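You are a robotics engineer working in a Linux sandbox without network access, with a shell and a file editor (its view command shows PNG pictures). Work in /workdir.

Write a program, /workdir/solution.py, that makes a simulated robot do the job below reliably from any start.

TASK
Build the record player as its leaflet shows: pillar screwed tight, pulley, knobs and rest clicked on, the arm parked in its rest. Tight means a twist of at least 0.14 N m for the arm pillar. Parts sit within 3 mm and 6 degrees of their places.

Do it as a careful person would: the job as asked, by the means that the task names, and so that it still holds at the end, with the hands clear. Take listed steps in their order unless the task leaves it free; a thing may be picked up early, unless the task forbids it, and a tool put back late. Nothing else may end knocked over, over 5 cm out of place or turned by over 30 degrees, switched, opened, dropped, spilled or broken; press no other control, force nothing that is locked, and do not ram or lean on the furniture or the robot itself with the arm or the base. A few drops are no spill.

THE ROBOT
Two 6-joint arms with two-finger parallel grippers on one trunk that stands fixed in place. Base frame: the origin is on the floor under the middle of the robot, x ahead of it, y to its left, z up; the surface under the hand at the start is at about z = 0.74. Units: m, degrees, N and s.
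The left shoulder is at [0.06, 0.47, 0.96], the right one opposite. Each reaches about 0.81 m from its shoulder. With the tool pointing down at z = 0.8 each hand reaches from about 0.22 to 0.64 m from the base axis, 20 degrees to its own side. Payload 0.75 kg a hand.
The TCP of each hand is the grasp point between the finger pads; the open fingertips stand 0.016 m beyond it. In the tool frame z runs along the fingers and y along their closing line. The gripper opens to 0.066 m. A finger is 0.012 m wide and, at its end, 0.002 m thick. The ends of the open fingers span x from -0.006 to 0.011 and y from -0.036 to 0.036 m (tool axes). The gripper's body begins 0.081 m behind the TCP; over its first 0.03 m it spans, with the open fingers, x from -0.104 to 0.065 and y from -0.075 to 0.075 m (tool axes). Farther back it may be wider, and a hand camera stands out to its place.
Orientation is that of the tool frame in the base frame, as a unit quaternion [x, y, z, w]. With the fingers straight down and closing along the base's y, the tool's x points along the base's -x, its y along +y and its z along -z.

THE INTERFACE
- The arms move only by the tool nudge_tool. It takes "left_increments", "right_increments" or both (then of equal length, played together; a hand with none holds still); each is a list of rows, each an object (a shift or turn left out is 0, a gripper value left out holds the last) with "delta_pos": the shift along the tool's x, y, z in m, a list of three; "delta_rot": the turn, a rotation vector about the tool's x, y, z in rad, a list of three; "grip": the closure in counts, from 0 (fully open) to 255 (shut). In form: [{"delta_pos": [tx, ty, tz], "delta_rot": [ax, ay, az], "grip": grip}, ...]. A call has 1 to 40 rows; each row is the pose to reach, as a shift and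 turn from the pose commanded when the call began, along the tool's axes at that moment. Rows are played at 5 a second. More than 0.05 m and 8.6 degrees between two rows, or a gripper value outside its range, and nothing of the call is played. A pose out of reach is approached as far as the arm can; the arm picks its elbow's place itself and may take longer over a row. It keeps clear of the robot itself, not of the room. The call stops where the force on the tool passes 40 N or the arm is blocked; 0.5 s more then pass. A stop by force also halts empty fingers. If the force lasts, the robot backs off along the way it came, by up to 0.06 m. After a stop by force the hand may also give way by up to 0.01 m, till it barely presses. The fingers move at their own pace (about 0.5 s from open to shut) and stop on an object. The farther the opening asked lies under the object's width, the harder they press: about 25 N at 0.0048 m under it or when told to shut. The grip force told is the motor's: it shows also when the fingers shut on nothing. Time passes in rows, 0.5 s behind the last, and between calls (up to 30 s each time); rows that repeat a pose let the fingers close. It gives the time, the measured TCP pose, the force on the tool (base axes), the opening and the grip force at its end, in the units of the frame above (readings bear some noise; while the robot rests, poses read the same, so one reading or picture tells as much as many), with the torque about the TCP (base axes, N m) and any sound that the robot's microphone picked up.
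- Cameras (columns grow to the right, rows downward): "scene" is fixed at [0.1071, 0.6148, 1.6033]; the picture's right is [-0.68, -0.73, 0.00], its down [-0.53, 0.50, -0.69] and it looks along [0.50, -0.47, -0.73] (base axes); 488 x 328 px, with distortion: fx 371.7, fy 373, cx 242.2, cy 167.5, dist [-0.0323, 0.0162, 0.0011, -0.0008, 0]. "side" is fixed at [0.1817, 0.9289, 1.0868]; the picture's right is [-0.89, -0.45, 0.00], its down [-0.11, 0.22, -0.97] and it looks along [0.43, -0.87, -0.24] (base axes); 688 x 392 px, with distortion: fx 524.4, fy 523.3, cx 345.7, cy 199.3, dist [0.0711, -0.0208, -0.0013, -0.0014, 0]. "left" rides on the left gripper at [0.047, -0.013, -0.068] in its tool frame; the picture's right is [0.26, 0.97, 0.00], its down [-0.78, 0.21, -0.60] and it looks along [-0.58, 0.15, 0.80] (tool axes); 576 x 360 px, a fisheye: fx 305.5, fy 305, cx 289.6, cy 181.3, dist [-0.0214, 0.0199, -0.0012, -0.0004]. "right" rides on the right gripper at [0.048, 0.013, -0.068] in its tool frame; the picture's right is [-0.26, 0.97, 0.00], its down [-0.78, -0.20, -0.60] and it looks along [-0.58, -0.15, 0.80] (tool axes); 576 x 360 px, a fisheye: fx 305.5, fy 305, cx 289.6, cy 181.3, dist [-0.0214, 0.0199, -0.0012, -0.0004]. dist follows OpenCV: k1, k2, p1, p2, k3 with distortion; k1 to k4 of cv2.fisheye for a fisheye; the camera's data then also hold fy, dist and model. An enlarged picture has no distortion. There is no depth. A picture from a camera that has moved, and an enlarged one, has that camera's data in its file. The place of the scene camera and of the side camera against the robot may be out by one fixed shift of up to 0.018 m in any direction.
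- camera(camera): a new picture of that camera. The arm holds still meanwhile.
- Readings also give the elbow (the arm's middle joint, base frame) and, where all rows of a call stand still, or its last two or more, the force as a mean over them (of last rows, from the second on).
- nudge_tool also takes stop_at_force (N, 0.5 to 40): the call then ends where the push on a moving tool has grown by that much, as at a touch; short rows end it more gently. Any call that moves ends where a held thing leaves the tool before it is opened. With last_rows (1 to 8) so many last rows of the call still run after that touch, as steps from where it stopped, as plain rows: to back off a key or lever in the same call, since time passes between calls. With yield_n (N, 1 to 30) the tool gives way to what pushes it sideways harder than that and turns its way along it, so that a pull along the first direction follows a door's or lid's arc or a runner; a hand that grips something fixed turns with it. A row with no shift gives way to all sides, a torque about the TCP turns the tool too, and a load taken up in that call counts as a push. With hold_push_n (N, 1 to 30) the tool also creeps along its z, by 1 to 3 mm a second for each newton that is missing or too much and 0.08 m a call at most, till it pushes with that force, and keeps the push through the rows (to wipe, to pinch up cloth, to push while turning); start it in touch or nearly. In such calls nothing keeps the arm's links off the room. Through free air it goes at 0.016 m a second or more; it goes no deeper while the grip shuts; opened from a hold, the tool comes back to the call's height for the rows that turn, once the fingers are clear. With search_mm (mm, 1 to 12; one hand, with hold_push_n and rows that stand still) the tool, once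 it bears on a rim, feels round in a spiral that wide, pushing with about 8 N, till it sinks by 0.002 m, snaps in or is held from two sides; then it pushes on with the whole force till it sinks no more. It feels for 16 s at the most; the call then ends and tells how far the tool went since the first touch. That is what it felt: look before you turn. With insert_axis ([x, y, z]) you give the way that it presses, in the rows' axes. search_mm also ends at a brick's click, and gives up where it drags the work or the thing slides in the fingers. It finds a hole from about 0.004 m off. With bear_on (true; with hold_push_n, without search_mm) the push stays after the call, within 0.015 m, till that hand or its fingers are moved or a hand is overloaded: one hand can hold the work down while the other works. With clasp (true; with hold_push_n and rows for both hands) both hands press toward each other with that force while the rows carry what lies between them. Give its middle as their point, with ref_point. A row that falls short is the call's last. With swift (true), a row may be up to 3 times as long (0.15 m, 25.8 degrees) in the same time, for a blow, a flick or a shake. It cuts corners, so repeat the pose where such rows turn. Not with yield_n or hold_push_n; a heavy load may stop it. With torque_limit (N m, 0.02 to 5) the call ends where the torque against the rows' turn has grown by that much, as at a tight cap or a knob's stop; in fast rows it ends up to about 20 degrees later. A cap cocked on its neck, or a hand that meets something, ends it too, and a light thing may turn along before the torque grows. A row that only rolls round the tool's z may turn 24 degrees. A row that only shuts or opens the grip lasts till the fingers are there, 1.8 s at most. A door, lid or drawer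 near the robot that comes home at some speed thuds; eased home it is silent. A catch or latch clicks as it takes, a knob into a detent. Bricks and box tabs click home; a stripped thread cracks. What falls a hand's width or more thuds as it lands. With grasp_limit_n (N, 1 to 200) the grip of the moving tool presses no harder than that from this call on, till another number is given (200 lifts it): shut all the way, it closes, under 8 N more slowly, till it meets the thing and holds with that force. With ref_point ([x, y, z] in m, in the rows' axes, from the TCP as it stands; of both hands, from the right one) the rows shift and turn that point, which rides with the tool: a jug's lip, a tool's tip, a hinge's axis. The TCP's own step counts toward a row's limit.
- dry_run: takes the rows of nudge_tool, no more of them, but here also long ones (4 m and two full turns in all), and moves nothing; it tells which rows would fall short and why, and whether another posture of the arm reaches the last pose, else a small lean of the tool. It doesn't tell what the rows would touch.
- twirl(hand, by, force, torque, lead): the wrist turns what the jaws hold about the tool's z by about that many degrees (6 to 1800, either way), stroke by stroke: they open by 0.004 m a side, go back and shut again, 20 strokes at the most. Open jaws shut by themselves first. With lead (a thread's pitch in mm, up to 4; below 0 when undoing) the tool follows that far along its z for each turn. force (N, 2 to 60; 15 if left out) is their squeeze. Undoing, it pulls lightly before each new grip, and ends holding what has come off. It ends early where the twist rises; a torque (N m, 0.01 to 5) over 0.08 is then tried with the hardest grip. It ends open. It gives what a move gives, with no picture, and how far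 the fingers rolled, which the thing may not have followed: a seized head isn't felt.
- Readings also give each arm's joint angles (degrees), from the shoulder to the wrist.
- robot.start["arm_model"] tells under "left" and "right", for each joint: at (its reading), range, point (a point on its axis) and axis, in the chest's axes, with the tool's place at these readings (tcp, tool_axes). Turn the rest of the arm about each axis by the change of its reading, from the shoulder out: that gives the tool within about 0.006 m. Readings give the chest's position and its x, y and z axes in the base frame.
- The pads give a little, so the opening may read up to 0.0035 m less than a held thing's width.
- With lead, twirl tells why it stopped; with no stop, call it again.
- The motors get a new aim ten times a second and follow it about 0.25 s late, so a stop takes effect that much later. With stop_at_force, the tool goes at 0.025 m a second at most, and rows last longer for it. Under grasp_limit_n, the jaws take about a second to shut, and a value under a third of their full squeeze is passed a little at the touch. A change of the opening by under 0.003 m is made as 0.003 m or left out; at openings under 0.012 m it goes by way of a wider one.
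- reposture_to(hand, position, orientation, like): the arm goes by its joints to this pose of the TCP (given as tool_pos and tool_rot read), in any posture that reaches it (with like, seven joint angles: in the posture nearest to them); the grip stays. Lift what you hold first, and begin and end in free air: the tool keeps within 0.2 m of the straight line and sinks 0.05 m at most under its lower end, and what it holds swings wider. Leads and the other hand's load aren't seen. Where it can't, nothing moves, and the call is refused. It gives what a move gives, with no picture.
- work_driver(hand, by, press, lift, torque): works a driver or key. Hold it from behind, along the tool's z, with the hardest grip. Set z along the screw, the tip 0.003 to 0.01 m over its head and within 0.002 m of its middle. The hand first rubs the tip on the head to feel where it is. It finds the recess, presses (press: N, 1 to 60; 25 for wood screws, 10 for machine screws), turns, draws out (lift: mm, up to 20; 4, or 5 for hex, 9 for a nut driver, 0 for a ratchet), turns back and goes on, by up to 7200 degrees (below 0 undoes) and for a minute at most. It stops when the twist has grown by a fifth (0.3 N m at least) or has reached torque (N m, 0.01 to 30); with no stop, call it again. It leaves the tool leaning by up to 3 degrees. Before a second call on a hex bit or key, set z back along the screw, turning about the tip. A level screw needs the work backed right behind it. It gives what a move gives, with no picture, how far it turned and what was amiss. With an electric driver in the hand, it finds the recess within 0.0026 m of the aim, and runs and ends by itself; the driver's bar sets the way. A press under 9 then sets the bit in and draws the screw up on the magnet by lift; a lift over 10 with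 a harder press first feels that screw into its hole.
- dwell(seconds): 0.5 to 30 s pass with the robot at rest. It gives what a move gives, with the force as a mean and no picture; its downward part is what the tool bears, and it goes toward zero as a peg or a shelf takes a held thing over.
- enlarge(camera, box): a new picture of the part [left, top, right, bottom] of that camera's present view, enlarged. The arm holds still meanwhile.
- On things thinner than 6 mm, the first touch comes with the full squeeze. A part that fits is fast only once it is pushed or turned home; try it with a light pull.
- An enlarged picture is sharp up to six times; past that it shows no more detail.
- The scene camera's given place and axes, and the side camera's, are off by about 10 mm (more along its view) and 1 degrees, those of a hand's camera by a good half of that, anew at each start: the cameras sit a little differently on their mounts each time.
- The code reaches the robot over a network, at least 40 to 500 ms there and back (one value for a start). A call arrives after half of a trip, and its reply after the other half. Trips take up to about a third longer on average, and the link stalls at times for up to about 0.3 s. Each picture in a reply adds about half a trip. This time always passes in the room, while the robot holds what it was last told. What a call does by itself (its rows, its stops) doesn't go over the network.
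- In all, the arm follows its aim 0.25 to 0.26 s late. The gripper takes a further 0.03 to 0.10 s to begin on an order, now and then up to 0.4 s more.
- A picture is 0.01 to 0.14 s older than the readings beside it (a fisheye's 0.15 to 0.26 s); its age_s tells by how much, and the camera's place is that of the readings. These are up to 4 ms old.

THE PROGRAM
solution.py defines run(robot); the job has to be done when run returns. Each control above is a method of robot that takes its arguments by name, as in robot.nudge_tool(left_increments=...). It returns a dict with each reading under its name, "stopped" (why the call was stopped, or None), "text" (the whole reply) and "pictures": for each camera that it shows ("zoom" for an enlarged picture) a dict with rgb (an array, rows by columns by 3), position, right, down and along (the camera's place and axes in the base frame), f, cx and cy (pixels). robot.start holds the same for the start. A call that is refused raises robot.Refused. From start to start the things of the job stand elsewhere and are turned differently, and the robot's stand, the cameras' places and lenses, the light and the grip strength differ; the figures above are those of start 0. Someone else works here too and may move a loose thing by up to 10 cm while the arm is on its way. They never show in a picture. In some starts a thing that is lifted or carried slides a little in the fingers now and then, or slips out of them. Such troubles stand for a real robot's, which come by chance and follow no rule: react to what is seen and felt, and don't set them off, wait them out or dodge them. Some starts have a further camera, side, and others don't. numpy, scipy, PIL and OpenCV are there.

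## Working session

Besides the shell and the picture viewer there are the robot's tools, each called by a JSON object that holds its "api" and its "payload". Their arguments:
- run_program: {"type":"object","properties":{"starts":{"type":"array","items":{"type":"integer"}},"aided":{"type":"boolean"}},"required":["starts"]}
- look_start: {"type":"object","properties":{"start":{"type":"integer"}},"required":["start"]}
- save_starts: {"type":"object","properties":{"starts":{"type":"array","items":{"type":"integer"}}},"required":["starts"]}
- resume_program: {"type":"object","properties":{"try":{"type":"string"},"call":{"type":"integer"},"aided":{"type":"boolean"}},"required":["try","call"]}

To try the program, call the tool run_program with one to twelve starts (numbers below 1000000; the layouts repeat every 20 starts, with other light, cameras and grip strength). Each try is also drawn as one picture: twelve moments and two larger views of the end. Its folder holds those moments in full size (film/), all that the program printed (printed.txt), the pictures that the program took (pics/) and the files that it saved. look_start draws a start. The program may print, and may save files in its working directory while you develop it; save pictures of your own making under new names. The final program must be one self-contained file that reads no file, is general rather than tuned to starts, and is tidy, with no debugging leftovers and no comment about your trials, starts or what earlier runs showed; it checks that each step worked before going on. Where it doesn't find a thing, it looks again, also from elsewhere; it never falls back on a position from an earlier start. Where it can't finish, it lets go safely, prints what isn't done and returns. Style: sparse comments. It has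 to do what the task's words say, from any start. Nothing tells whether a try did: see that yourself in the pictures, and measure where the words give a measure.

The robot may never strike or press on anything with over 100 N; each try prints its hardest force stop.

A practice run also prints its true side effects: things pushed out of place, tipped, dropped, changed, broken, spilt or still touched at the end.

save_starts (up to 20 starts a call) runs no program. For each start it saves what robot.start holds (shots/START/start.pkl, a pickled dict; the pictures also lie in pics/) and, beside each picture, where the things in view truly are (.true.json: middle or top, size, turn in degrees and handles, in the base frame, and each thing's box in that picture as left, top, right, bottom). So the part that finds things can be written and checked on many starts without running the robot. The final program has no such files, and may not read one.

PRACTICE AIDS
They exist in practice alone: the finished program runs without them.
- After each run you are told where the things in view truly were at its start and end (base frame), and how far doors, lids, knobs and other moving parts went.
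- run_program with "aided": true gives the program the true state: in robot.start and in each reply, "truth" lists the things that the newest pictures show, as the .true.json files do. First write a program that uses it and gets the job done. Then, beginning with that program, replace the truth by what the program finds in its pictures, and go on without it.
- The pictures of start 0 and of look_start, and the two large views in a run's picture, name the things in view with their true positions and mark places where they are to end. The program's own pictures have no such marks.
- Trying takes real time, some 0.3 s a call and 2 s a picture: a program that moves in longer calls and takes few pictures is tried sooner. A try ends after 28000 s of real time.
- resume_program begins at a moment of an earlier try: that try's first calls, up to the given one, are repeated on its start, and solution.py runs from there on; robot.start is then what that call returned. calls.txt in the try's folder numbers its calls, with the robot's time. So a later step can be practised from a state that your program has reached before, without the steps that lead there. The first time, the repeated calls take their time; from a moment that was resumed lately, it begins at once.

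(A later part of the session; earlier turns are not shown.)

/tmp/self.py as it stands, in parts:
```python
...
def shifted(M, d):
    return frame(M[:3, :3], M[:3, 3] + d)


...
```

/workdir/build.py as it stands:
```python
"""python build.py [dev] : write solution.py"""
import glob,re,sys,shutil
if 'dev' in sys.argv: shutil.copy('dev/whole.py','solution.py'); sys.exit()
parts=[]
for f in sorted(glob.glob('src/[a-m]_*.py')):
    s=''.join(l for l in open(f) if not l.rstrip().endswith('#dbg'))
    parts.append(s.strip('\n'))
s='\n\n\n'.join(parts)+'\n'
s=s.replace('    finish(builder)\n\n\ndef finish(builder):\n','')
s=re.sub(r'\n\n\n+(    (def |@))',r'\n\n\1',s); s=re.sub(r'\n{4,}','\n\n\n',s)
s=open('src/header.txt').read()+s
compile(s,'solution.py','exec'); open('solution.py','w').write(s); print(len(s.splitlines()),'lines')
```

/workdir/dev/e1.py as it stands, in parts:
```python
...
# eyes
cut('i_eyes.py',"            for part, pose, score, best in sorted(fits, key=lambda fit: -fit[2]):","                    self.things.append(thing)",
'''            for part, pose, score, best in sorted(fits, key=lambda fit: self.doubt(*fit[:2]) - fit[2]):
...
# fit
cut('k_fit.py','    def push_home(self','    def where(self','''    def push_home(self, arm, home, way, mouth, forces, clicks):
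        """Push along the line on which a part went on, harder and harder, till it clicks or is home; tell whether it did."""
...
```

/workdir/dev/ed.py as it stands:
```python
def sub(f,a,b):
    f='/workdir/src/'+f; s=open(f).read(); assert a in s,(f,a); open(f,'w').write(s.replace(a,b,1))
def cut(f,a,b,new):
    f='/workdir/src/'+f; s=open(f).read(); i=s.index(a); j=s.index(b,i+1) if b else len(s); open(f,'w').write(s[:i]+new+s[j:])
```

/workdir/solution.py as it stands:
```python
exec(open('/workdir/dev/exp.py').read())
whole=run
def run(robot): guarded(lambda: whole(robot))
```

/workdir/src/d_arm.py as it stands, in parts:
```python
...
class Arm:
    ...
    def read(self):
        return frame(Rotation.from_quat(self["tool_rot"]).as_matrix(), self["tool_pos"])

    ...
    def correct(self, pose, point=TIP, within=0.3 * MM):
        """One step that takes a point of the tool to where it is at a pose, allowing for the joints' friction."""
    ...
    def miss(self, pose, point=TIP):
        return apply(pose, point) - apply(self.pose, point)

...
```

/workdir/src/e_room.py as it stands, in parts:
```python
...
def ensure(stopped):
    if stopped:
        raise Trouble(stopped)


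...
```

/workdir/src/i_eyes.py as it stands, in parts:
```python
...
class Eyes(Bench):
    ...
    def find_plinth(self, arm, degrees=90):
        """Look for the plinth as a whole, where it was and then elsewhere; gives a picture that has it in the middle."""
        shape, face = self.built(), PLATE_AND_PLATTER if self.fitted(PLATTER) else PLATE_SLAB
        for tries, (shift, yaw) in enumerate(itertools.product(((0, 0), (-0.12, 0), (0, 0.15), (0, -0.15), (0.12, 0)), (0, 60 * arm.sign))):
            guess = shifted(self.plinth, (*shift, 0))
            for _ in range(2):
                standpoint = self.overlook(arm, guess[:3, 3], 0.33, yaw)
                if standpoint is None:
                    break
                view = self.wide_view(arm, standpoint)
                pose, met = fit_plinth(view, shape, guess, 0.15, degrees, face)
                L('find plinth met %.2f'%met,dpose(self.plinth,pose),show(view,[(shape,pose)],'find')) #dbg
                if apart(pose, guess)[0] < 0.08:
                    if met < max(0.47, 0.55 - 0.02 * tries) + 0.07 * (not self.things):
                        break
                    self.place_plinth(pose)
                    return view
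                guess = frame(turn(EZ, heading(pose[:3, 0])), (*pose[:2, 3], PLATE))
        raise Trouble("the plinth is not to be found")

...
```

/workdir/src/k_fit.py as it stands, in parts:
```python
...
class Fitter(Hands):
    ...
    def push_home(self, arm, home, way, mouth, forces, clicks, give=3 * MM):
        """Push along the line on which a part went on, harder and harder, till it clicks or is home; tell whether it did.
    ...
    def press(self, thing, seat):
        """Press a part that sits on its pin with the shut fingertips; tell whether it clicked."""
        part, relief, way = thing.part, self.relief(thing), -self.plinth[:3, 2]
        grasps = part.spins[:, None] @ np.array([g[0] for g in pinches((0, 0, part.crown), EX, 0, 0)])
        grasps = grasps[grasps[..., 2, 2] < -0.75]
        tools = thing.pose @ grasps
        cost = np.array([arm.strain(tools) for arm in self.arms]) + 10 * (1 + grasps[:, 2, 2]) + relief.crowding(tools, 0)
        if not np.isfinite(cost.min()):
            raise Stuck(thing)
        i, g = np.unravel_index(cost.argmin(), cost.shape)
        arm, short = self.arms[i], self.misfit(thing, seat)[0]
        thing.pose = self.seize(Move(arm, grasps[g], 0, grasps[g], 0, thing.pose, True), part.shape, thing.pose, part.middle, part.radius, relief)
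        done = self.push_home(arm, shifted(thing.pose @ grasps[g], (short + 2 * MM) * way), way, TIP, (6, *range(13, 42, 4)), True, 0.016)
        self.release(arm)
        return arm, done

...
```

```bash
cd /workdir; sed -n 1,132p src/g_parts.py; grep -n "PINCH =" src/*; cat src/header.txt
```

```text
def pinches(point, closing, width, bite=4, tip=TIP, cost=0.0, pitch=7.5):
    """Grasps (tool pose in the part's frame, width, cost) on a point, from all round a closing line; in mm."""
    grasps = []
    for side, degrees in itertools.product((1, -1), np.arange(0, 360, pitch)):
        z = turn(closing, degrees) @ (EY if abs(closing[2]) > 1e-6 else -EZ)
        R = np.c_[np.cross(side * closing, z), side * closing, z]
        grasps.append((frame(R, (np.array(point) + bite * z) * MM - R @ tip), width * MM, cost))
    return grasps


def spins(count):
    return np.array([frame(turn(EZ, 360 * i / count)) for i in range(count)])


LEAD = 2.4 * MM
UPRIGHT, ON_SIDE, ON_FLANK, UPSIDE_DOWN = np.eye(3), turn(EX, 90), turn(EY, 90), turn(EX, 180)


class Part:
    """A kind of part: its shape, the ways it lies and is held, how it goes onto its host, and where one that clicks is pressed."""

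    def __init__(self, name, shape, paint, grasps, folds, lays, seats, depth, way=-EZ, host=None, crown=None):
        self.name, self.shape, self.paint, self.spins, self.host = name, shape, paint, spins(folds), host
        self.crown, self.clicks = crown, crown is not None
        self.seats = [frame(seat[:3, :3], seat[:3, 3] * MM) for seat in seats]
        self.depth, self.way, self.round, self.twins = depth * MM, way, folds > 2, []
        self.run_up = -way * (self.depth + 0.014)
        self.cloud = np.vstack([shape.corners, shape.edges(EX)[0][::9]])
        self.middle = (self.cloud.min(0) + self.cloud.max(0)) / 2
        self.radius = norm(self.cloud - self.middle, axis=1).max()
        self.waits = [self.lying(R) for R in lays[:1]], [self.lying(R) for R in lays[1:]]
        leans = [turn(EX, a) for a in ((20, 40) if len(lays) > 1 else (12, 24)) if self.round]
        self.attitudes = np.array([spun @ self.lying(R) for R in [*lays, *leans]
                                   for spun in spins(60 if self.radius > 0.05 and not self.round else 1 if self.round and abs(R[2, 2]) > 0.99 else 24)])
        self.odds = np.where(np.arange(len(self.attitudes)) < len(self.attitudes) - 24 * len(leans), 1, 0.9)
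        self.grasps, self.widths, self.costs = (np.array(x) for x in zip(*[g for g in grasps if self.allows(*g[:2])]))

    def lying(self, R):
        return frame(R, -R @ self.middle * (1, 1, 0) - (self.cloud @ R[2]).min() * EZ)

    def allows(self, grasp, width):
        """Whether the hand keeps clear of the part but for the two pads."""
        fingers = apply(grasp, (finger_cloud(width)[:, None] + grid(2 * MM, 2 * MM, (EX, EZ))[1::2]).reshape(-1, 3))
        return min(solid.gap(fingers).min() for solid in self.shape.solids) > -0.3 * MM and apply(inv(grasp), self.cloud)[:, 2].min() > -0.06

    def turned(self, A, B):
        """The angle between two poses of the part, its symmetry aside."""
        if not self.round:
            return min(apart(A, B @ spun)[1] for spun in self.spins)
        tilt = angle(A[:3, 2], B[:3, 2])
        return min(tilt, 180 - tilt) if self in REVERSIBLE else tilt


def pulley_grasps():
    return [g for z, bite, cost, pitch in ((8, 4, 0, 7.5), (9, 2, 0.5, 7.5), (3, 3, 0.8, 15), (11, 3, 0.8, 15)) for g in pinches((0, 0, z), EX, 13.8, bite, cost=cost, pitch=pitch)]


def pillar_grasps():
    return pinches((0, 0, 25), EX, 22.1, 6, TIP * EZ) + pinches((0, 0, 26), EX, 22.1, 3, cost=0.4) + pinches((0, 0, 6.5), EX, 27, 3, cost=2, pitch=15)


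def rest_grasps():
    across = itertools.product((EX, EY), ((26, 4, 0), (26, 1, 0.3), (13, 2.5, 0.5)))
    return [g for closing, (z, bite, cost) in across for g in pinches((0, 0, z), closing, 13.5, bite, cost=cost)] + pinches((0, 0, 23), EZ, 46, 3, cost=3)


def tone_arm_grasps():
    hub = [g for h in (0, -20, 20) for g in pinches((0, 0, 10), turn(EZ, h) @ EX, 22, cost=abs(h) / 60)]
    tube = itertools.product(((-25, 0.8), (21, 1.2)), range(0, 180, 15))
    return hub + [g for (y, cost), h in tube for g in pinches((0, y, 9.2), turn(EY, h) @ EX, 8, 3, cost=cost, pitch=10)]


def head_grasps():
    return pinches((0, -16, 0), EX, 17.8) + pinches((0, -16, 0), EY, 32, cost=0.3) + pinches((0, -16, -2), EZ, 18, cost=0.6)


PULLEY = Part("pulley", pulley_shape(), "brass", pulley_grasps(), 24, (UPRIGHT, ON_SIDE), [at(*MOTOR, 2.8)], 9.5, crown=14)
IDLER = Part("idler wheel", idler_shape(), "red", pinches((0, 0, 6.5), EX, 35.5, 3), 24, (UPRIGHT, ON_SIDE), [at(*IDLER_PIN, 4)], 12.3)
KNOB = Part("knob", knob_shape(), "brass", pinches((0, 0, 9), EX, 22), 24, (UPRIGHT, ON_SIDE, UPSIDE_DOWN),
            [at(*shaft, 0.9) for shaft in KNOB_SHAFTS], 9.7, crown=16.5)
PLATTER = Part("platter", platter_shape(), "brown", pinches((0, 0, 30), EX, 38.2), 24, (UPRIGHT,), [at(*BEARING, 3)], 13.3)
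PILLAR = Part("pillar", pillar_shape(), "black", pillar_grasps(), 24, (UPRIGHT, turn(EX, 98), UPSIDE_DOWN), [at(*STUD, 0)], 10.2)
REST = Part("arm rest", rest_shape(), "black", rest_grasps(), 2, (UPRIGHT, ON_SIDE, ON_FLANK, UPSIDE_DOWN), [at(*PEG, 0)], 8, crown=38)
TONE_ARM = Part("tone arm", tone_arm_shape(), "grey", tone_arm_grasps(), 1, (turn(EX, 4) @ ON_FLANK, turn(EX, 4) @ ON_FLANK.T, turn(EX, 9), turn(EX, 3) @ turn(EY, 180)),
                [at(*STUD, 32)], 12.2)
WEIGHT = Part("balance weight", weight_shape(), "brass", pinches((0, 0, 9), EX, 23.3), 24, (UPRIGHT, ON_SIDE), [shifted(ALONG_Y, (0, 11, 9.2))], 28.6, -EY, TONE_ARM)
HEAD = Part("pickup head", head_shape(), "red", head_grasps(), 1, (UPRIGHT, ON_SIDE, ON_SIDE.T, ON_FLANK, ON_FLANK.T, UPSIDE_DOWN),
            [at(0, -104.6, 9.2)], 14.8, EY, TONE_ARM)
PARTS = [PULLEY, IDLER, KNOB, PLATTER, PILLAR, REST, TONE_ARM, WEIGHT, HEAD]
STEPS = [(part, seat) for part in PARTS for seat in part.seats]
REVERSIBLE = (PULLEY, IDLER, WEIGHT)
PILLAR.twins, KNOB.twins = ([about(part.middle, UPSIDE_DOWN)] for part in (PILLAR, KNOB))
TONE_ARM.waits = TONE_ARM.waits[0] + TONE_ARM.waits[1][:1], TONE_ARM.waits[1][2:]
TONE_ARM.twins = [about(9.2 * MM * EZ, turn(EY, a)) for a in range(30, 360, 30)]
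HEAD.twins = [about(HEAD.middle, turn(EZ, 180))]
REST.twins = [about(REST.middle, turn(EZ, a) @ R) for a in (0, 90) for R in (UPRIGHT, UPSIDE_DOWN)][1:]


def likeness(views, part, pose, doubt=0.003, degrees=8):
    """The pose fitted from a near guess, and how well its edges and paints then agree with the pictures (0 to 1)."""
    pose, met = settle(views, part.shape, pose, doubt, degrees)
    return pose, (met + np.mean([match(view, part.shape, pose[None], apply(pose, part.middle), 2 * MM)[0][0] for view in views])) / 2


def polish(views, part, pose, score):
    """Try poses near a fit, and look-alike ones, for a better one."""
    tilt = min(18, 0.3 / part.radius)
    jolts = [frame(None, 2.5 * MM * d) for d in AXES] + [about(part.middle, turn(d, tilt)) for d in AXES if not (part.round and d[2])]
    for _ in range(4):
        best = max((likeness(views, part, pose @ jolt) for jolt in jolts + part.twins), key=lambda fit: fit[1])
        if best[1] < score + 0.004:
            break
        pose, score = best
    return pose, score


def identify(views, part, place, reach, tries=6):
    """The pose of a part that lies somewhere within reach of a place on the ground, and its likeness."""
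    poses = frame(None, place) @ part.attitudes
    middles = poses[:, :3, :3] @ part.middle + poses[:, :3, 3]
    centre = np.r_[place[:2], np.median(middles[:, 2])]
    scores, shifts = (np.array(x) for x in zip(*[match(view, part.shape, poses, centre, reach) for view in views]))
    taken, fits, scores = [], [(poses[0], 0.0)], scores.mean(0) * part.odds
    for k in np.argsort(-scores):
        if len(taken) == tries or scores[k] < max(0.25, 0.75 * scores.max()):
            break
        if all(part.turned(poses[k], other) > 22 for other in taken):
            taken.append(poses[k])
            seen = middles[k] + shifts[:, k]
            pose = shifted(poses[k], crossing(views, seen, seen.mean(0), 0.003) - middles[k])
            fits.append(likeness(views, part, settle(views, part.shape, pose, 0.003, 8)[0]))
    return max(fits, key=lambda fit: fit[1])
src/h_bench.py:2:PINCH = TIP - 4 * MM * EZ
"""Build the record player: pulley, idler wheel, knobs, platter, pillar, rest, tone arm, weight and head.

Both arms are calibrated on the plinth. Each part is found by its shape and paint, measured from close by,
regrasped where need be, and felt into its place; the plinth is drawn nearer where a place is out of reach.
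"""
```

```bash
cd /workdir; cat src/h_bench.py src/l_haul.py
```

```text
GAP = 4 * MM
PINCH = TIP - 4 * MM * EZ
SLOPS = [(about(PINCH, turn(EZ, a) @ turn(EX, b)), np.hypot(a, b)) for a in (0, -15, 15, -30, 30, -42, 42) for b in (0, -12, 12, -22, 22)]
Move = collections.namedtuple("Move", "arm approach opening grasp width end final")


class Thing:
    """One part as it lies on the table or sits on the plinth."""

    def __init__(self, part, pose):
        self.part, self.pose = part, pose
        self.seat = None

    @property
    def middle(self):
        return apply(self.pose, self.part.middle)

    def put(self, pose):
        """Take a measured pose; a part that looks the same from both ends stays the way round it was."""
        reversed_ = self.part in REVERSIBLE and pose[:3, 2] @ (self.pose[:3, 2] + 0.5 * EZ) < 0
        self.pose = pose @ about(self.part.middle, UPSIDE_DOWN) if reversed_ else pose


class Bench:
    """What is known of the table, and how the arms can move a thing about on it."""

    def __init__(self, arms):
        self.arms, self.things, self.ghosts, self.flops, self.stuck = arms, [], [], [], []
        self.board = self.plinth = None

    def place_plinth(self, pose):
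        self.plinth = pose
        for thing in self.things:
            if thing.seat is not None:
                thing.pose = pose @ thing.seat

    def fitted(self, part):
        return [thing for thing in self.things if thing.part is part and thing.seat is not None]

    def loose(self):
        return [thing for thing in self.things if thing.seat is None]

    def missing(self):
        return [part for part in PARTS if sum(thing.part is part for thing in self.things) < len(part.seats)]

    def misfit(self, thing, seat):
        """How far a thing is short of a seat, how far beside its pin, and how far turned."""
        part, host = thing.part, self.host(thing.part)
        off, way = apply(host @ seat, part.middle) - thing.middle, host[:3, :3] @ part.way
        return off @ way, norm(np.cross(off, way)), part.turned(thing.pose, host @ seat)

    def threaded(self, thing):
        """Whether a thing already sits on its pin."""
        part = thing.part
        misfits = [self.misfit(thing, seat) for seat in part.seats if part is not TONE_ARM and (part.host is None or self.fitted(part.host))]
        return any(-5 * MM < short < part.depth - 1.7 * MM and beside < 6.5 * MM and turned < 12 for short, beside, turned in misfits)

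    def settle_in(self, thing, seat):
        thing.pose = self.host(thing.part) @ seat
        thing.seat = inv(self.plinth) @ thing.pose

    def host(self, part):
        """The pose of what a part goes onto."""
        return self.plinth if part.host is None else self.fitted(part.host)[0].pose

    def built(self, without=None):
        shape = Shape().add(PLINTH, np.eye(4))
        for thing in self.things:
            if thing.seat is not None and thing is not without:
                shape.add(thing.part.shape, thing.seat)
        return shape

    def placed(self, without=None):
        fixed = [(STAND, np.eye(4)), (BOARD, self.board), (LEAFLET, self.board), (PLINTH, self.plinth)]
        return [(shape, pose) for shape, pose in fixed if pose is not None] + [(t.part.shape, t.pose) for t in self.things if t is not without]

    def relief(self, without=None):
        return Relief(self.placed(without))

    def grounded(self, thing, relief):
        """The thing's pose with the height set right, where it lies about on the ground as mapped."""
        gap = relief.clearance(thing.pose, thing.part.cloud)
        return shifted(thing.pose, -gap * EZ) if abs(gap) < 7 * MM and thing.seat is None else thing.pose

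    def qualms(self, tools):
        """A cost for tool poses like those at which a grasp has failed."""
        return sum(4 * (norm(tools[..., :3, 3] - flop[:3, 3], axis=-1) < 0.02) * np.exp(6 * ((tools[..., :3, :3] * flop[:3, :3]).sum((-1, -2)) - 3)) for flop in self.flops)

    def efforts(self, part, poses, relief, slop=np.eye(4), spread=0.0, run_up=(0, 0, 0)):
        """For each pose of a part, arm and grasp: the least cost over the part's spins, and that spin."""
        if len(poses) > 8:
            batches = [self.efforts(part, poses[i:i + 8], relief, slop, spread, run_up) for i in range(0, len(poses), 8)]
            return tuple(np.concatenate(x) for x in zip(*batches))
        tools = (poses[:, None] @ part.spins)[:, :, None] @ (part.grasps @ slop)
        downward = (tools[..., 2, 2] < -0.3) & (np.abs(tools[..., 2, 1]) < 0.87)
        costs = np.full((len(self.arms),) + downward.shape, np.inf)
        for arm, cost in zip(self.arms, costs):
            P = tools[downward]
            strain = arm.strain(np.array([P, frame(None, run_up) @ P]), part is PLATTER).max(0)
            cost[downward] = strain + 2 * (1 + P[:, 2, 2]) + 0.1 * (arm.joints(P)[0][:, 5] / 90) ** 2
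        for width in np.unique(part.widths):
            k = np.isfinite(costs).any(0) & (part.widths == width)
            costs[:, k] += relief.crowding(tools[k], width + 2 * GAP + spread) + self.qualms(tools[k])
        costs = costs.swapaxes(0, 1) + part.costs
        return costs.min(2), costs.argmin(2)

    def berths(self, part, relief, lay):
        """Poses in which the part lies one way on free, level ground, turned in every way, near each of some handy places."""
        points = (0.45, 0, 0) + grid(0.5, 0.015)
        points = points[np.abs(points[:, 0] - 0.46) < 0.16]
        points[:, 2] = relief.under(points)
        points = points[relief.under(points, 0.02) < np.minimum(points[:, 2], self.board[2, 3]) + 1.5 * MM]
        wanted = [(0.33, 0), (0.47, 0)] + [(x, side * y) for side in (1, -1) for x, y in ((0.45, 0.15), (0.4, 0.3), (0.52, 0.33))]
        outline, poses = apply(lay, part.cloud[::len(part.cloud) // 50]), []
        for spun in spins(24)[:24 // len(part.spins) if abs(lay[2, 2]) > 0.99 else 24]:
            places = points[:, None] + apply(spun, outline)
            lowest_ground = np.min([relief.under(places + 0.012 * d).min(1) for d in spins(4)[:, :3, 0]], axis=0)
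            free = points[(relief.under(places, 0.02).max(1) < lowest_ground + 3 * MM) & (places[..., 0].min(1) > 0.29)]
            poses += [frame(spun[:3, :3], free[k]) @ lay for k in {norm(free[:, :2] - w, axis=1).argmin() for w in wanted if len(free)}]
        return poses

    def stages(self, part, relief, lays):
        """Poses in which a part can wait for another grasp, and what it costs to use each."""
        found = [(pose, 1.5 + 2 * (part.round and abs(lay[2, 2]) < 0.99) + 0.7 * (lowest(pose, part.cloud) < TABLE + 0.004))
                 for lay in lays for pose in self.berths(part, relief, lay)]
        if part is TONE_ARM and self.fitted(PILLAR) and lays is part.waits[0]:
            poses = self.plinth @ part.seats[0] @ spins(24)
            found += [(pose, 1.5) for pose in poses[relief.clearance(poses, part.cloud[part.cloud[:, 1] < -0.02], 4 * MM) > 3 * MM]]
        return np.array([pose for pose, _ in found]).reshape(-1, 4, 4), np.array([cost for _, cost in found])

    def starts(self, thing, relief):
        """For each arm and grasp: the least cost of taking the thing where it lies, the tool's pose on it and the opening for that.
        Fingers that come askew turn the thing as they shut."""
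        part, pose = thing.part, self.grounded(thing, relief)
        slops, askew = (np.array(x) for x in zip(*SLOPS))
        costs, spun = (np.concatenate(x) for x in zip(*[self.efforts(part, pose[None], relief, slop, 0.4 * MM * a) for slop, a in SLOPS]))
        costs += (askew * (0.05 + part.radius))[:, None, None]
        k = costs.argmin(0)
        return costs.min(0), part.spins[np.take_along_axis(spun, k[None], 0)[0]] @ part.grasps @ slops[k], part.widths + 2 * GAP + 0.4 * MM * askew[k]

    def plan(self, thing, poses, run_up=(0, 0, 0)):
        """The next move that brings a thing nearer one of these poses, by way of other places and grasps where it has to."""
        part, relief, goals = thing.part, self.relief(thing), len(poses)
        if not goals:
            raise Stuck(thing)
        start, approaches, openings = self.starts(thing, relief)
        togo, tolls = np.zeros(goals), np.zeros(0)
        costs, spun = self.efforts(part, poses, relief, run_up=run_up)
        lean = np.degrees(np.arccos(np.clip(-poses[:, None, 2, :3] @ part.grasps[:, :3, 2].T, -1, 1)))
        costs += (lean / {PILLAR: 6, PLATTER: 15}.get(part, 35)) ** 2
        for lays, enough in zip(part.waits, (1.5, 5)):
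            if (start + costs + togo[:, None, None]).min() > enough and np.isfinite(start.min()) and not self.threaded(thing):
                stages, fees = self.stages(part, relief, lays)
                poses, togo, tolls = np.concatenate([poses, stages]), np.r_[togo, fees + np.inf], np.r_[tolls, fees]
                costs, spun = (np.concatenate(x) for x in zip((costs, spun), self.efforts(part, stages, relief)))
                for _ in range(4):
                    togo[goals:] = (costs[goals:] + (costs + togo[:, None, None]).min(0)).min((1, 2), initial=np.inf) + tolls
        total = start + costs + togo[:, None, None]
        if not np.isfinite(total.min()):
            raise Stuck(thing)
        k, i, g = np.unravel_index(total.argmin(), total.shape)
        move = Move(self.arms[i], approaches[i, g], openings[i, g], part.grasps[g], part.widths[g], poses[k] @ part.spins[spun[k, i, g]], k < goals)
        L('plan',part.name,self.arms[i].side,'goal' if k<goals else 'stage %s z%.0f'%(poses[k][:3,3],angle(poses[k][:3,2],EZ)),'cost %.1f %.1f %.1f'%(start[i,g],costs[k,i,g],togo[k]),'w%.0f/%.0f'%(mm(part.widths[g]),mm(move.opening)),'tilt %.0f %.0f'%(angle((thing.pose@move.approach)[:3,2],-EZ),angle((move.end@move.grasp)[:3,2],-EZ))) #dbg
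        return move
FEET = np.array(list(itertools.product((-0.105, 0.105), (-0.075, 0.075), (0,))))
SEATS = np.array([seat if part.host is None else part.host.seats[0] @ seat for part, seat in STEPS])
WORKPLACES = np.array([[seat[:3, 3], seat[:3, 3] + part.run_up + (part.host is not None) * part.middle] for seat, (part, _) in zip(SEATS, STEPS)])
Handle = collections.namedtuple("Handle", "point width step fitted cost")
HANDLES = [Handle(np.array(point) * MM, width * MM, *rest) for point, width, *rest in (
    ((*BEARING, 1), 16.4, 4, False, 0), ((*IDLER_PIN, 4.5), 6, 1, False, 0.6), ((*KNOB_SHAFTS[0], 0), 6, 2, False, 0.8),
    ((*KNOB_SHAFTS[1], 0), 6, 3, False, 0.8), ((*STUD, 0), 8, 5, False, 0.6), ((*PEG, 0), 6, 6, False, 2), ((*BEARING, 26), 38.2, 4, True, 0.6))]
Pull = collections.namedtuple("Pull", "gain handle path blockers climbs")


def flat(poses, points):
    """Points as seen in the frame of each of many poses, in plan."""
    return ((points - poses[..., None, :3, 3]) @ poses[..., :3, :3])[..., :2]


class Hauler(Fitter):
    """Drawing the plinth along, so that the hands reach its places."""

    def done(self, index):
        return any(norm(thing.seat[:3, 3] - SEATS[index, :3, 3]) < 0.012 for thing in self.fitted(STEPS[index][0]))

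    @staticmethod
    def slides(start, point):
        """The plinth's poses, each centimetre, when a point of it is pulled in each of many directions."""
        ways = 0.01 * spins(24)[:, :3, 0]
        poses = [np.tile(start, (len(ways), 1, 1))]
        for _ in range(26):
            across = np.cross(EZ, poses[-1][:, :3, :3] @ (point * (1, 1, 0)))
            turned = 1.3 * (across * ways).sum(1) / (0.129 ** 2 + 1.69 * (across ** 2).sum(1))
            pose = poses[-1].copy()
            pose[:, :3, :3] = spin(2, np.degrees(turned)) @ pose[:, :3, :3]
            pose[:, :3, 3] += ways - turned[:, None] * across
            poses.append(pose)
        return np.stack(poses, 1)

    def distances(self, poses, points):
        """How far points of the plinth are from each shoulder, in plan."""
        places = points @ np.swapaxes(poses[..., :3, :3], -1, -2) + poses[..., None, :3, 3]
        return np.array([norm((places - arm.shoulder)[..., :2], axis=-1) for arm in self.arms])

    def hardship(self, poses, index):
        """A cost for how far out the places for this and the later steps lie; what cannot be handed over counts for its own arm."""
        far, cost = np.maximum(*(self.distances(poses, WORKPLACES[:, k]) for k in (0, 1))), 0
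        close = np.maximum(0, (0.29 - poses[..., 0, :3] @ WORKPLACES[:, 0].T - poses[..., 0, 3:]) / 0.025) ** 2
        bearers = {thing.part: self.arms.index(self.nearest_arm(thing.middle)) for thing in self.loose() if thing.part is PLATTER or thing in self.stuck}
        for k, (part, _) in list(enumerate(STEPS))[index:]:
            near = far[bearers[part], ..., k] - 0.02 * (part is PLATTER) if part in bearers else far[..., k].min(0)
            own = np.maximum(0, (near - 0.56) / 0.014 if part is PILLAR else (near - 0.61) / 0.028) ** 2 + close[..., k]
            cost = cost + (8 * np.sqrt(own + 4) - 16 if k == index else 1.5 * np.sqrt(own + 4) - 3)
        return cost

    def footing(self, poses, handle):
        """Along paths of the plinth: a cost for standing over the board's edge, and whether feet have had to climb it."""
        places = np.vstack([FEET, np.zeros(3)]) @ np.swapaxes(poses[..., :3, :3], -1, -2) + poses[..., None, :3, 3]
        off = (np.abs(apply(inv(self.board), places)[..., :2]) - (0.43, 0.165)).max(-1)
        feet, farthest = off[..., :4], np.maximum.accumulate(off[..., :4], 1)
        climbing = np.maximum.accumulate((farthest > 0.008) & (feet < np.minimum(0.014, farthest - 0.003)), 1)
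        lifted = (unit(FEET) @ handle.point > 0.045) & (not handle.fitted)
        teeters = np.maximum(0, 1 - np.abs(off[..., 4]) / 0.04)
        return 2.5 * (feet.max(-1) > -0.008) + 3 * teeters + np.where(climbing, np.where(lifted, 2, np.inf), 0).max(-1), climbing.any(-1)

    def pulls(self, start, index):
        """The best straight pulls by each handle in each direction; gain is what one saves less what it costs."""
        loose = [thing for thing in self.loose() if np.abs(flat(self.plinth, thing.middle[None]) / (0.125, 0.095)).max() > 1]
        edges = [(0.215, y, 0) for y in np.arange(-0.6, 0.6, 0.03)] + [apply(self.board, (x, 0.195, 0)) for x in np.arange(-0.51, -0.08, 0.03)]
        fixed = [apply(self.board, solid.corners[::2]) for solid in BOARD.solids[1:]] + [np.array(edges)]
        obstacles = [(None, points) for points in fixed] + [(thing, apply(thing.pose, thing.part.cloud[::7])) for thing in loose]
        for handle in HANDLES:
            if self.done(handle.step) != handle.fitted:
                continue
            poses, touched = self.slides(start, handle.point), {}
            cost, climbs = self.footing(poses, handle)
            cost += self.hardship(poses, index)
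            for thing, points in obstacles:
                gap = norm(np.maximum(np.abs(flat(poses, points)) - (0.125, 0.095), 0), axis=-1).min(-1)
                hit = touched[thing] = np.maximum.accumulate(gap < np.minimum(gap[:, :1] - 0.002, 0.018), 1)
                crowds = 0 if thing is None else np.maximum(0, 1 - gap / 0.035) * (40 if thing in self.stuck else 2)
                cost += np.where(hit, np.inf if thing is None or thing in self.stuck else 5, crowds)
            reach = self.distances(poses, handle.point[None])[..., 0].min(0)
            strain = np.maximum(0, np.maximum.accumulate(reach, 1) - 0.62) / np.where(climbs, 0.028, 0.04)
            toll = np.where(strain < 2.5, strain ** 2, np.inf)
            gain = cost[0, 0] - cost - toll - handle.cost - 0.15 * np.arange(poses.shape[1])
            for way, end in {(way, end + least) for least in (2, 4) for way, end in enumerate(gain[:, least:].argmax(1))}:
                if np.isfinite(gain[way, end]):
                    yield Pull(gain[way, end], handle, poses[way, :end + 1], [thing for thing in loose if touched[thing][way, end]], climbs[way, min(end, 7)])

    def best_pulls(self, index):
        """Pulls, the best first; while the work would stay too far, each counts with the best series that can follow it."""
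        pulls, seen = list(self.pulls(self.plinth, index)), set()
        series = [(pull.gain, k, pull.path[-1]) for k, pull in enumerate(pulls)]
        while series and len(seen) < 150:
            gain, k, pose = series.pop(np.argmax([gain for gain, _, _ in series]))
            pulls[k] = pulls[k]._replace(gain=max(gain, pulls[k].gain))
            if self.hardship(pose if gain > 0 else self.plinth, index) < 14:
                break
            cell = tuple(np.round([*pose[:2, 3] / 0.015, heading(pose[:3, 0]) / 5]))
            if cell not in seen:
                seen.add(cell)
                series += [(gain + pull.gain - 1, k, pull.path[-1]) for pull in self.pulls(pose, index) if pull.gain > -25]
        return sorted(pulls, key=lambda pull: -pull.gain)[:12]

    def hold_for(self, handle, path):
        """The move that takes a handle and draws it along a path, with a finger behind it if that can be; or None."""
        grasps = spins(24)[:, None] @ np.array([g[0] for g in pinches((0, 0, 0), EX, 0, 4)])
        grasps = grasps[grasps[..., 2, 2] < -0.6]
        grasps[:, :3, 3] += handle.point + np.outer(1.2 * MM - lowest(grasps, finger_cloud(0)), EZ)
        tools, opening = path[[0, -1], None] @ grasps, handle.width + 2 * GAP
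        way = unit(apply(path[-1], handle.point) - apply(path[0], handle.point))
        cost = np.array([arm.strain(tools).sum(0) + 0.1 * (arm.joints(tools[0])[0][:, 5] / 90) ** 2 for arm in self.arms])
        cost += 4 * (1 + grasps[:, 2, 2]) + 4 * (1 - (tools[0, :, :3, 1] @ way) ** 2) + self.relief().crowding(frame(None, 2 * MM * EZ) @ tools[0], opening)
        cost += self.qualms(tools[0])
        i, g = np.unravel_index(cost.argmin(), cost.shape)
        return Move(self.arms[i], grasps[g], opening, grasps[g], handle.width, path[-1], True) if np.isfinite(cost.min()) else None

    def clear(self, thing, path):
        """Put a part down out of the plinth's way."""
        relief = Relief(self.placed(thing) + [(PLINTH, pose) for pose in path[::-3]])
        move = self.take(thing, lambda: self.plan(thing, self.stages(thing.part, relief, thing.part.waits[0])[0]))
        self.lay(move.arm, move.end)

    @staticmethod
    def hoisted(arm, tools):
        """The fingertips' path a little higher up, with the hand leaning so that the shoulder, which is weak at long reach, need not rise."""
        leans = np.arange(-25, 25, 0.5)
        tools = np.array([shifted(tools[0], 5 * MM * EZ)] + [shifted(tool, 0.01 * EZ) for tool in tools])
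        options = tools[:, None] @ np.array([about(PINCH, turn(EY, a)) for a in leans])
        q, stretch = arm.joints(options)
        cost = np.maximum(0, arm.joints(arm.pose)[0][1] - q[..., 1]) + 0.03 * np.abs(leans) + 99 * (stretch > 0.602)
        return options[range(len(tools)), cost.argmin(1)]

    def draw(self, move, pull, path):
        """Draw the plinth along a path by a handle; where feet hang over the board's edge, lift them onto it."""
        arm, point, start = move.arm, pull.handle.point, self.plinth
        self.seize(move, self.built().around(point, 0.03), start, point, 0.024, self.relief())
        tools, before = path @ inv(start) @ arm.pose, arm.pose
        way = unit(tools[-1, :3, 3] - tools[0, :3, 3])
        tools = self.hoisted(arm, tools) if pull.climbs else tools[1:]
        stopped = arm.follow(tools, 3 * way + 9 * EZ if pull.climbs else 5 * way)
        for _ in range(0 if pull.climbs else 3):
            behind = arm.miss(tools[-1]) * (1, 1, 0)
            if not stopped and norm(behind) > 8 * MM and norm(arm["force"][:2]) < 19:
                stopped = arm.correct(shifted(arm.pose, unit(behind) * min(norm(behind), 0.012)), within=MM)
        L('drawn',stopped,'asked',mm(tools[-1][:3,3]-before[:3,3]),'got',mm(arm.pose[:3,3]-before[:3,3]),'skew %.0f tilt %.0f'%(np.degrees(np.arccos(abs(before[:3,1]@way))),angle(before[:3,2],-EZ)),'F',arm['force'],'w',arm['width'],self.robot.n) #dbg
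        self.place_plinth(shifted(path[-1], -arm.miss(tools[-1]) * (1, 1, 0)))
        if pull.climbs and not stopped:
            arm.bear(shifted(arm.pose, (before[2, 3] - arm.pose[2, 3]) * EZ), -EZ, 0)
        self.release(arm)
        self.find_plinth(arm, 25)
        L('moved',dpose(start,self.plinth)) #dbg
        return apart(start, self.plinth)[0] > 0.25 * apart(start, path[-1])[0]

    def bring_near(self, index):
        """Move the plinth for as long as that makes the work easier."""
        for least in [3.5] + [1.5] * 9:
            for pull in self.best_pulls(index):
                path = pull.path[:6 if pull.climbs else 8]
                move = self.hold_for(pull.handle, path) if pull.gain > least else None
                if move is not None:
                    break
            else:
                return
            L('PULL',index,'gain %.1f'%pull.gain,mm(pull.handle.point),move.arm.side,mm(pull.path[-1][:2,3]-pull.path[0][:2,3]),'%.0f deg'%wrap(heading(pull.path[-1][:3,0])-heading(pull.path[0][:3,0])),[t.part.name for t in pull.blockers],'climbs'*int(pull.climbs)) #dbg
            if pull.blockers:
                self.clear(pull.blockers[0], pull.path)
            elif not self.draw(move, pull, path):
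                raise Trouble("the plinth does not follow")
            checkpoint(self,'drawn') #dbg
```

```bash
cd /workdir; mkdir -p bak/0033 && cp src/* bak/0033/; cat > /tmp/e.py <<'EOF'
import sys; sys.path.insert(0,'/workdir/dev')
from ed import *
sub('k_fit.py','''        done = self.push_home(arm, shifted(thing.pose @ grasps[g], (short + 2 * MM) * way), way, TIP, (6, *range(13, 42, 4)), True, 0.016)
''','''        tool = thing.pose @ grasps[g]
        for _ in range(5):
            if norm(np.cross(arm.miss(tool), way)) > 0.7 * MM:
                ensure(arm.correct(shifted(tool, -2 * MM * way)))
        done = self.push_home(arm, shifted(tool, (short + 2 * MM) * way), way, TIP, (6, *range(13, 42, 4)), True, 0.016)
''')
sub('i_eyes.py','0.07 * (not self.things)','0.04 * (not self.things)')
EOF
python /tmp/e.py; python build.py; python - <<'EOF'
import ast,re,collections
s=open('/workdir/solution.py').read()
t=ast.parse(s)
names=collections.Counter(re.findall(r'[A-Za-z_][A-Za-z_0-9]*',s))
for n in ast.walk(t):
    if isinstance(n,(ast.FunctionDef,ast.ClassDef)) and names[n.name]<2: print('unused',n.name)
    if isinstance(n,ast.Name) and isinstance(n.ctx,ast.Store) and names[n.id]<2: print('unused var',n.id)
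    if isinstance(n,(ast.Import,ast.ImportFrom)):
        for a in n.names:
            if names[(a.asname or a.name).split('.')[0]]<2: print('unused import',a.name)
import builtins
defined=set(dir(builtins))|{n.name for n in ast.walk(t) if isinstance(n,(ast.FunctionDef,ast.ClassDef))}|{n.id for n in ast.walk(t) if isinstance(n,ast.Name) and isinstance(n.ctx,ast.Store)}|{n.arg for n in ast.walk(t) if isinstance(n,ast.arg)}|{(a.asname or a.name) for n in ast.walk(t) if isinstance(n,(ast.Import,ast.ImportFrom)) for a in n.names}|{n.name for n in ast.walk(t) if isinstance(n,ast.ExceptHandler)}
print('undefined',{n.id for n in ast.walk(t) if isinstance(n,ast.Name) and isinstance(n.ctx,ast.Load)}-defined)
print(collections.Counter(len(l)//10*10 for l in s.splitlines() if len(l)>120))
EOF
head -30 solution.py; tail -25 solution.py
```

```text
2212 lines
unused wrap
unused run
unused __getitem__
unused var labels
undefined set()
Counter({120: 51, 130: 43, 140: 24, 150: 14, 160: 4, 190: 1, 180: 1, 170: 1})
"""Build the record player: pulley, idler wheel, knobs, platter, pillar, rest, tone arm, weight and head.

Both arms are calibrated on the plinth. Each part is found by its shape and paint, measured from close by,
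regrasped where need be, and felt into its place; the plinth is drawn nearer where a place is out of reach.
"""
import collections
import copy
import functools
import itertools

import cv2
import numpy as np
from scipy.optimize import least_squares
from scipy.spatial import ConvexHull
from scipy.spatial.transform import Rotation

MM = 0.001
EX, EY, EZ = np.eye(3)
AXES = np.vstack([np.eye(3), -np.eye(3)])
inv = np.linalg.inv
norm = np.linalg.norm


def unit(v):
    v = np.asarray(v, float)
    return v / (norm(v, axis=-1, keepdims=True) + 1e-12)


def rot(vec):
    return cv2.Rodrigues(np.asarray(vec, float))[0]
                elif index is not None:
                    self.bring_near(index)
                    self.fit(self.spare(*STEPS[index]), STEPS[index][1])
                    self.stuck = []
                elif self.review((TONE_ARM, WEIGHT)):
                    return
                trouble = None
            except (Trouble, self.robot.Refused, ValueError, IndexError, cv2.error) as error:
                trouble = error
                self.stuck += [error.thing] if isinstance(error, Stuck) else []
                mishaps[index] += 1
                print(f"Trying again: {error}")


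def run(robot):
    builder = Builder(robot)
    builder.build()
    try:
        builder.let_go()
        if builder.active is not None:
            builder.park(builder.active)
    except (Trouble, builder.robot.Refused) as trouble:
        print(trouble)
    left = [STEPS[index][0].name for index in builder.pending()]
    print("Not fitted: " + ", ".join(left) if left else "The record player is built.")
```

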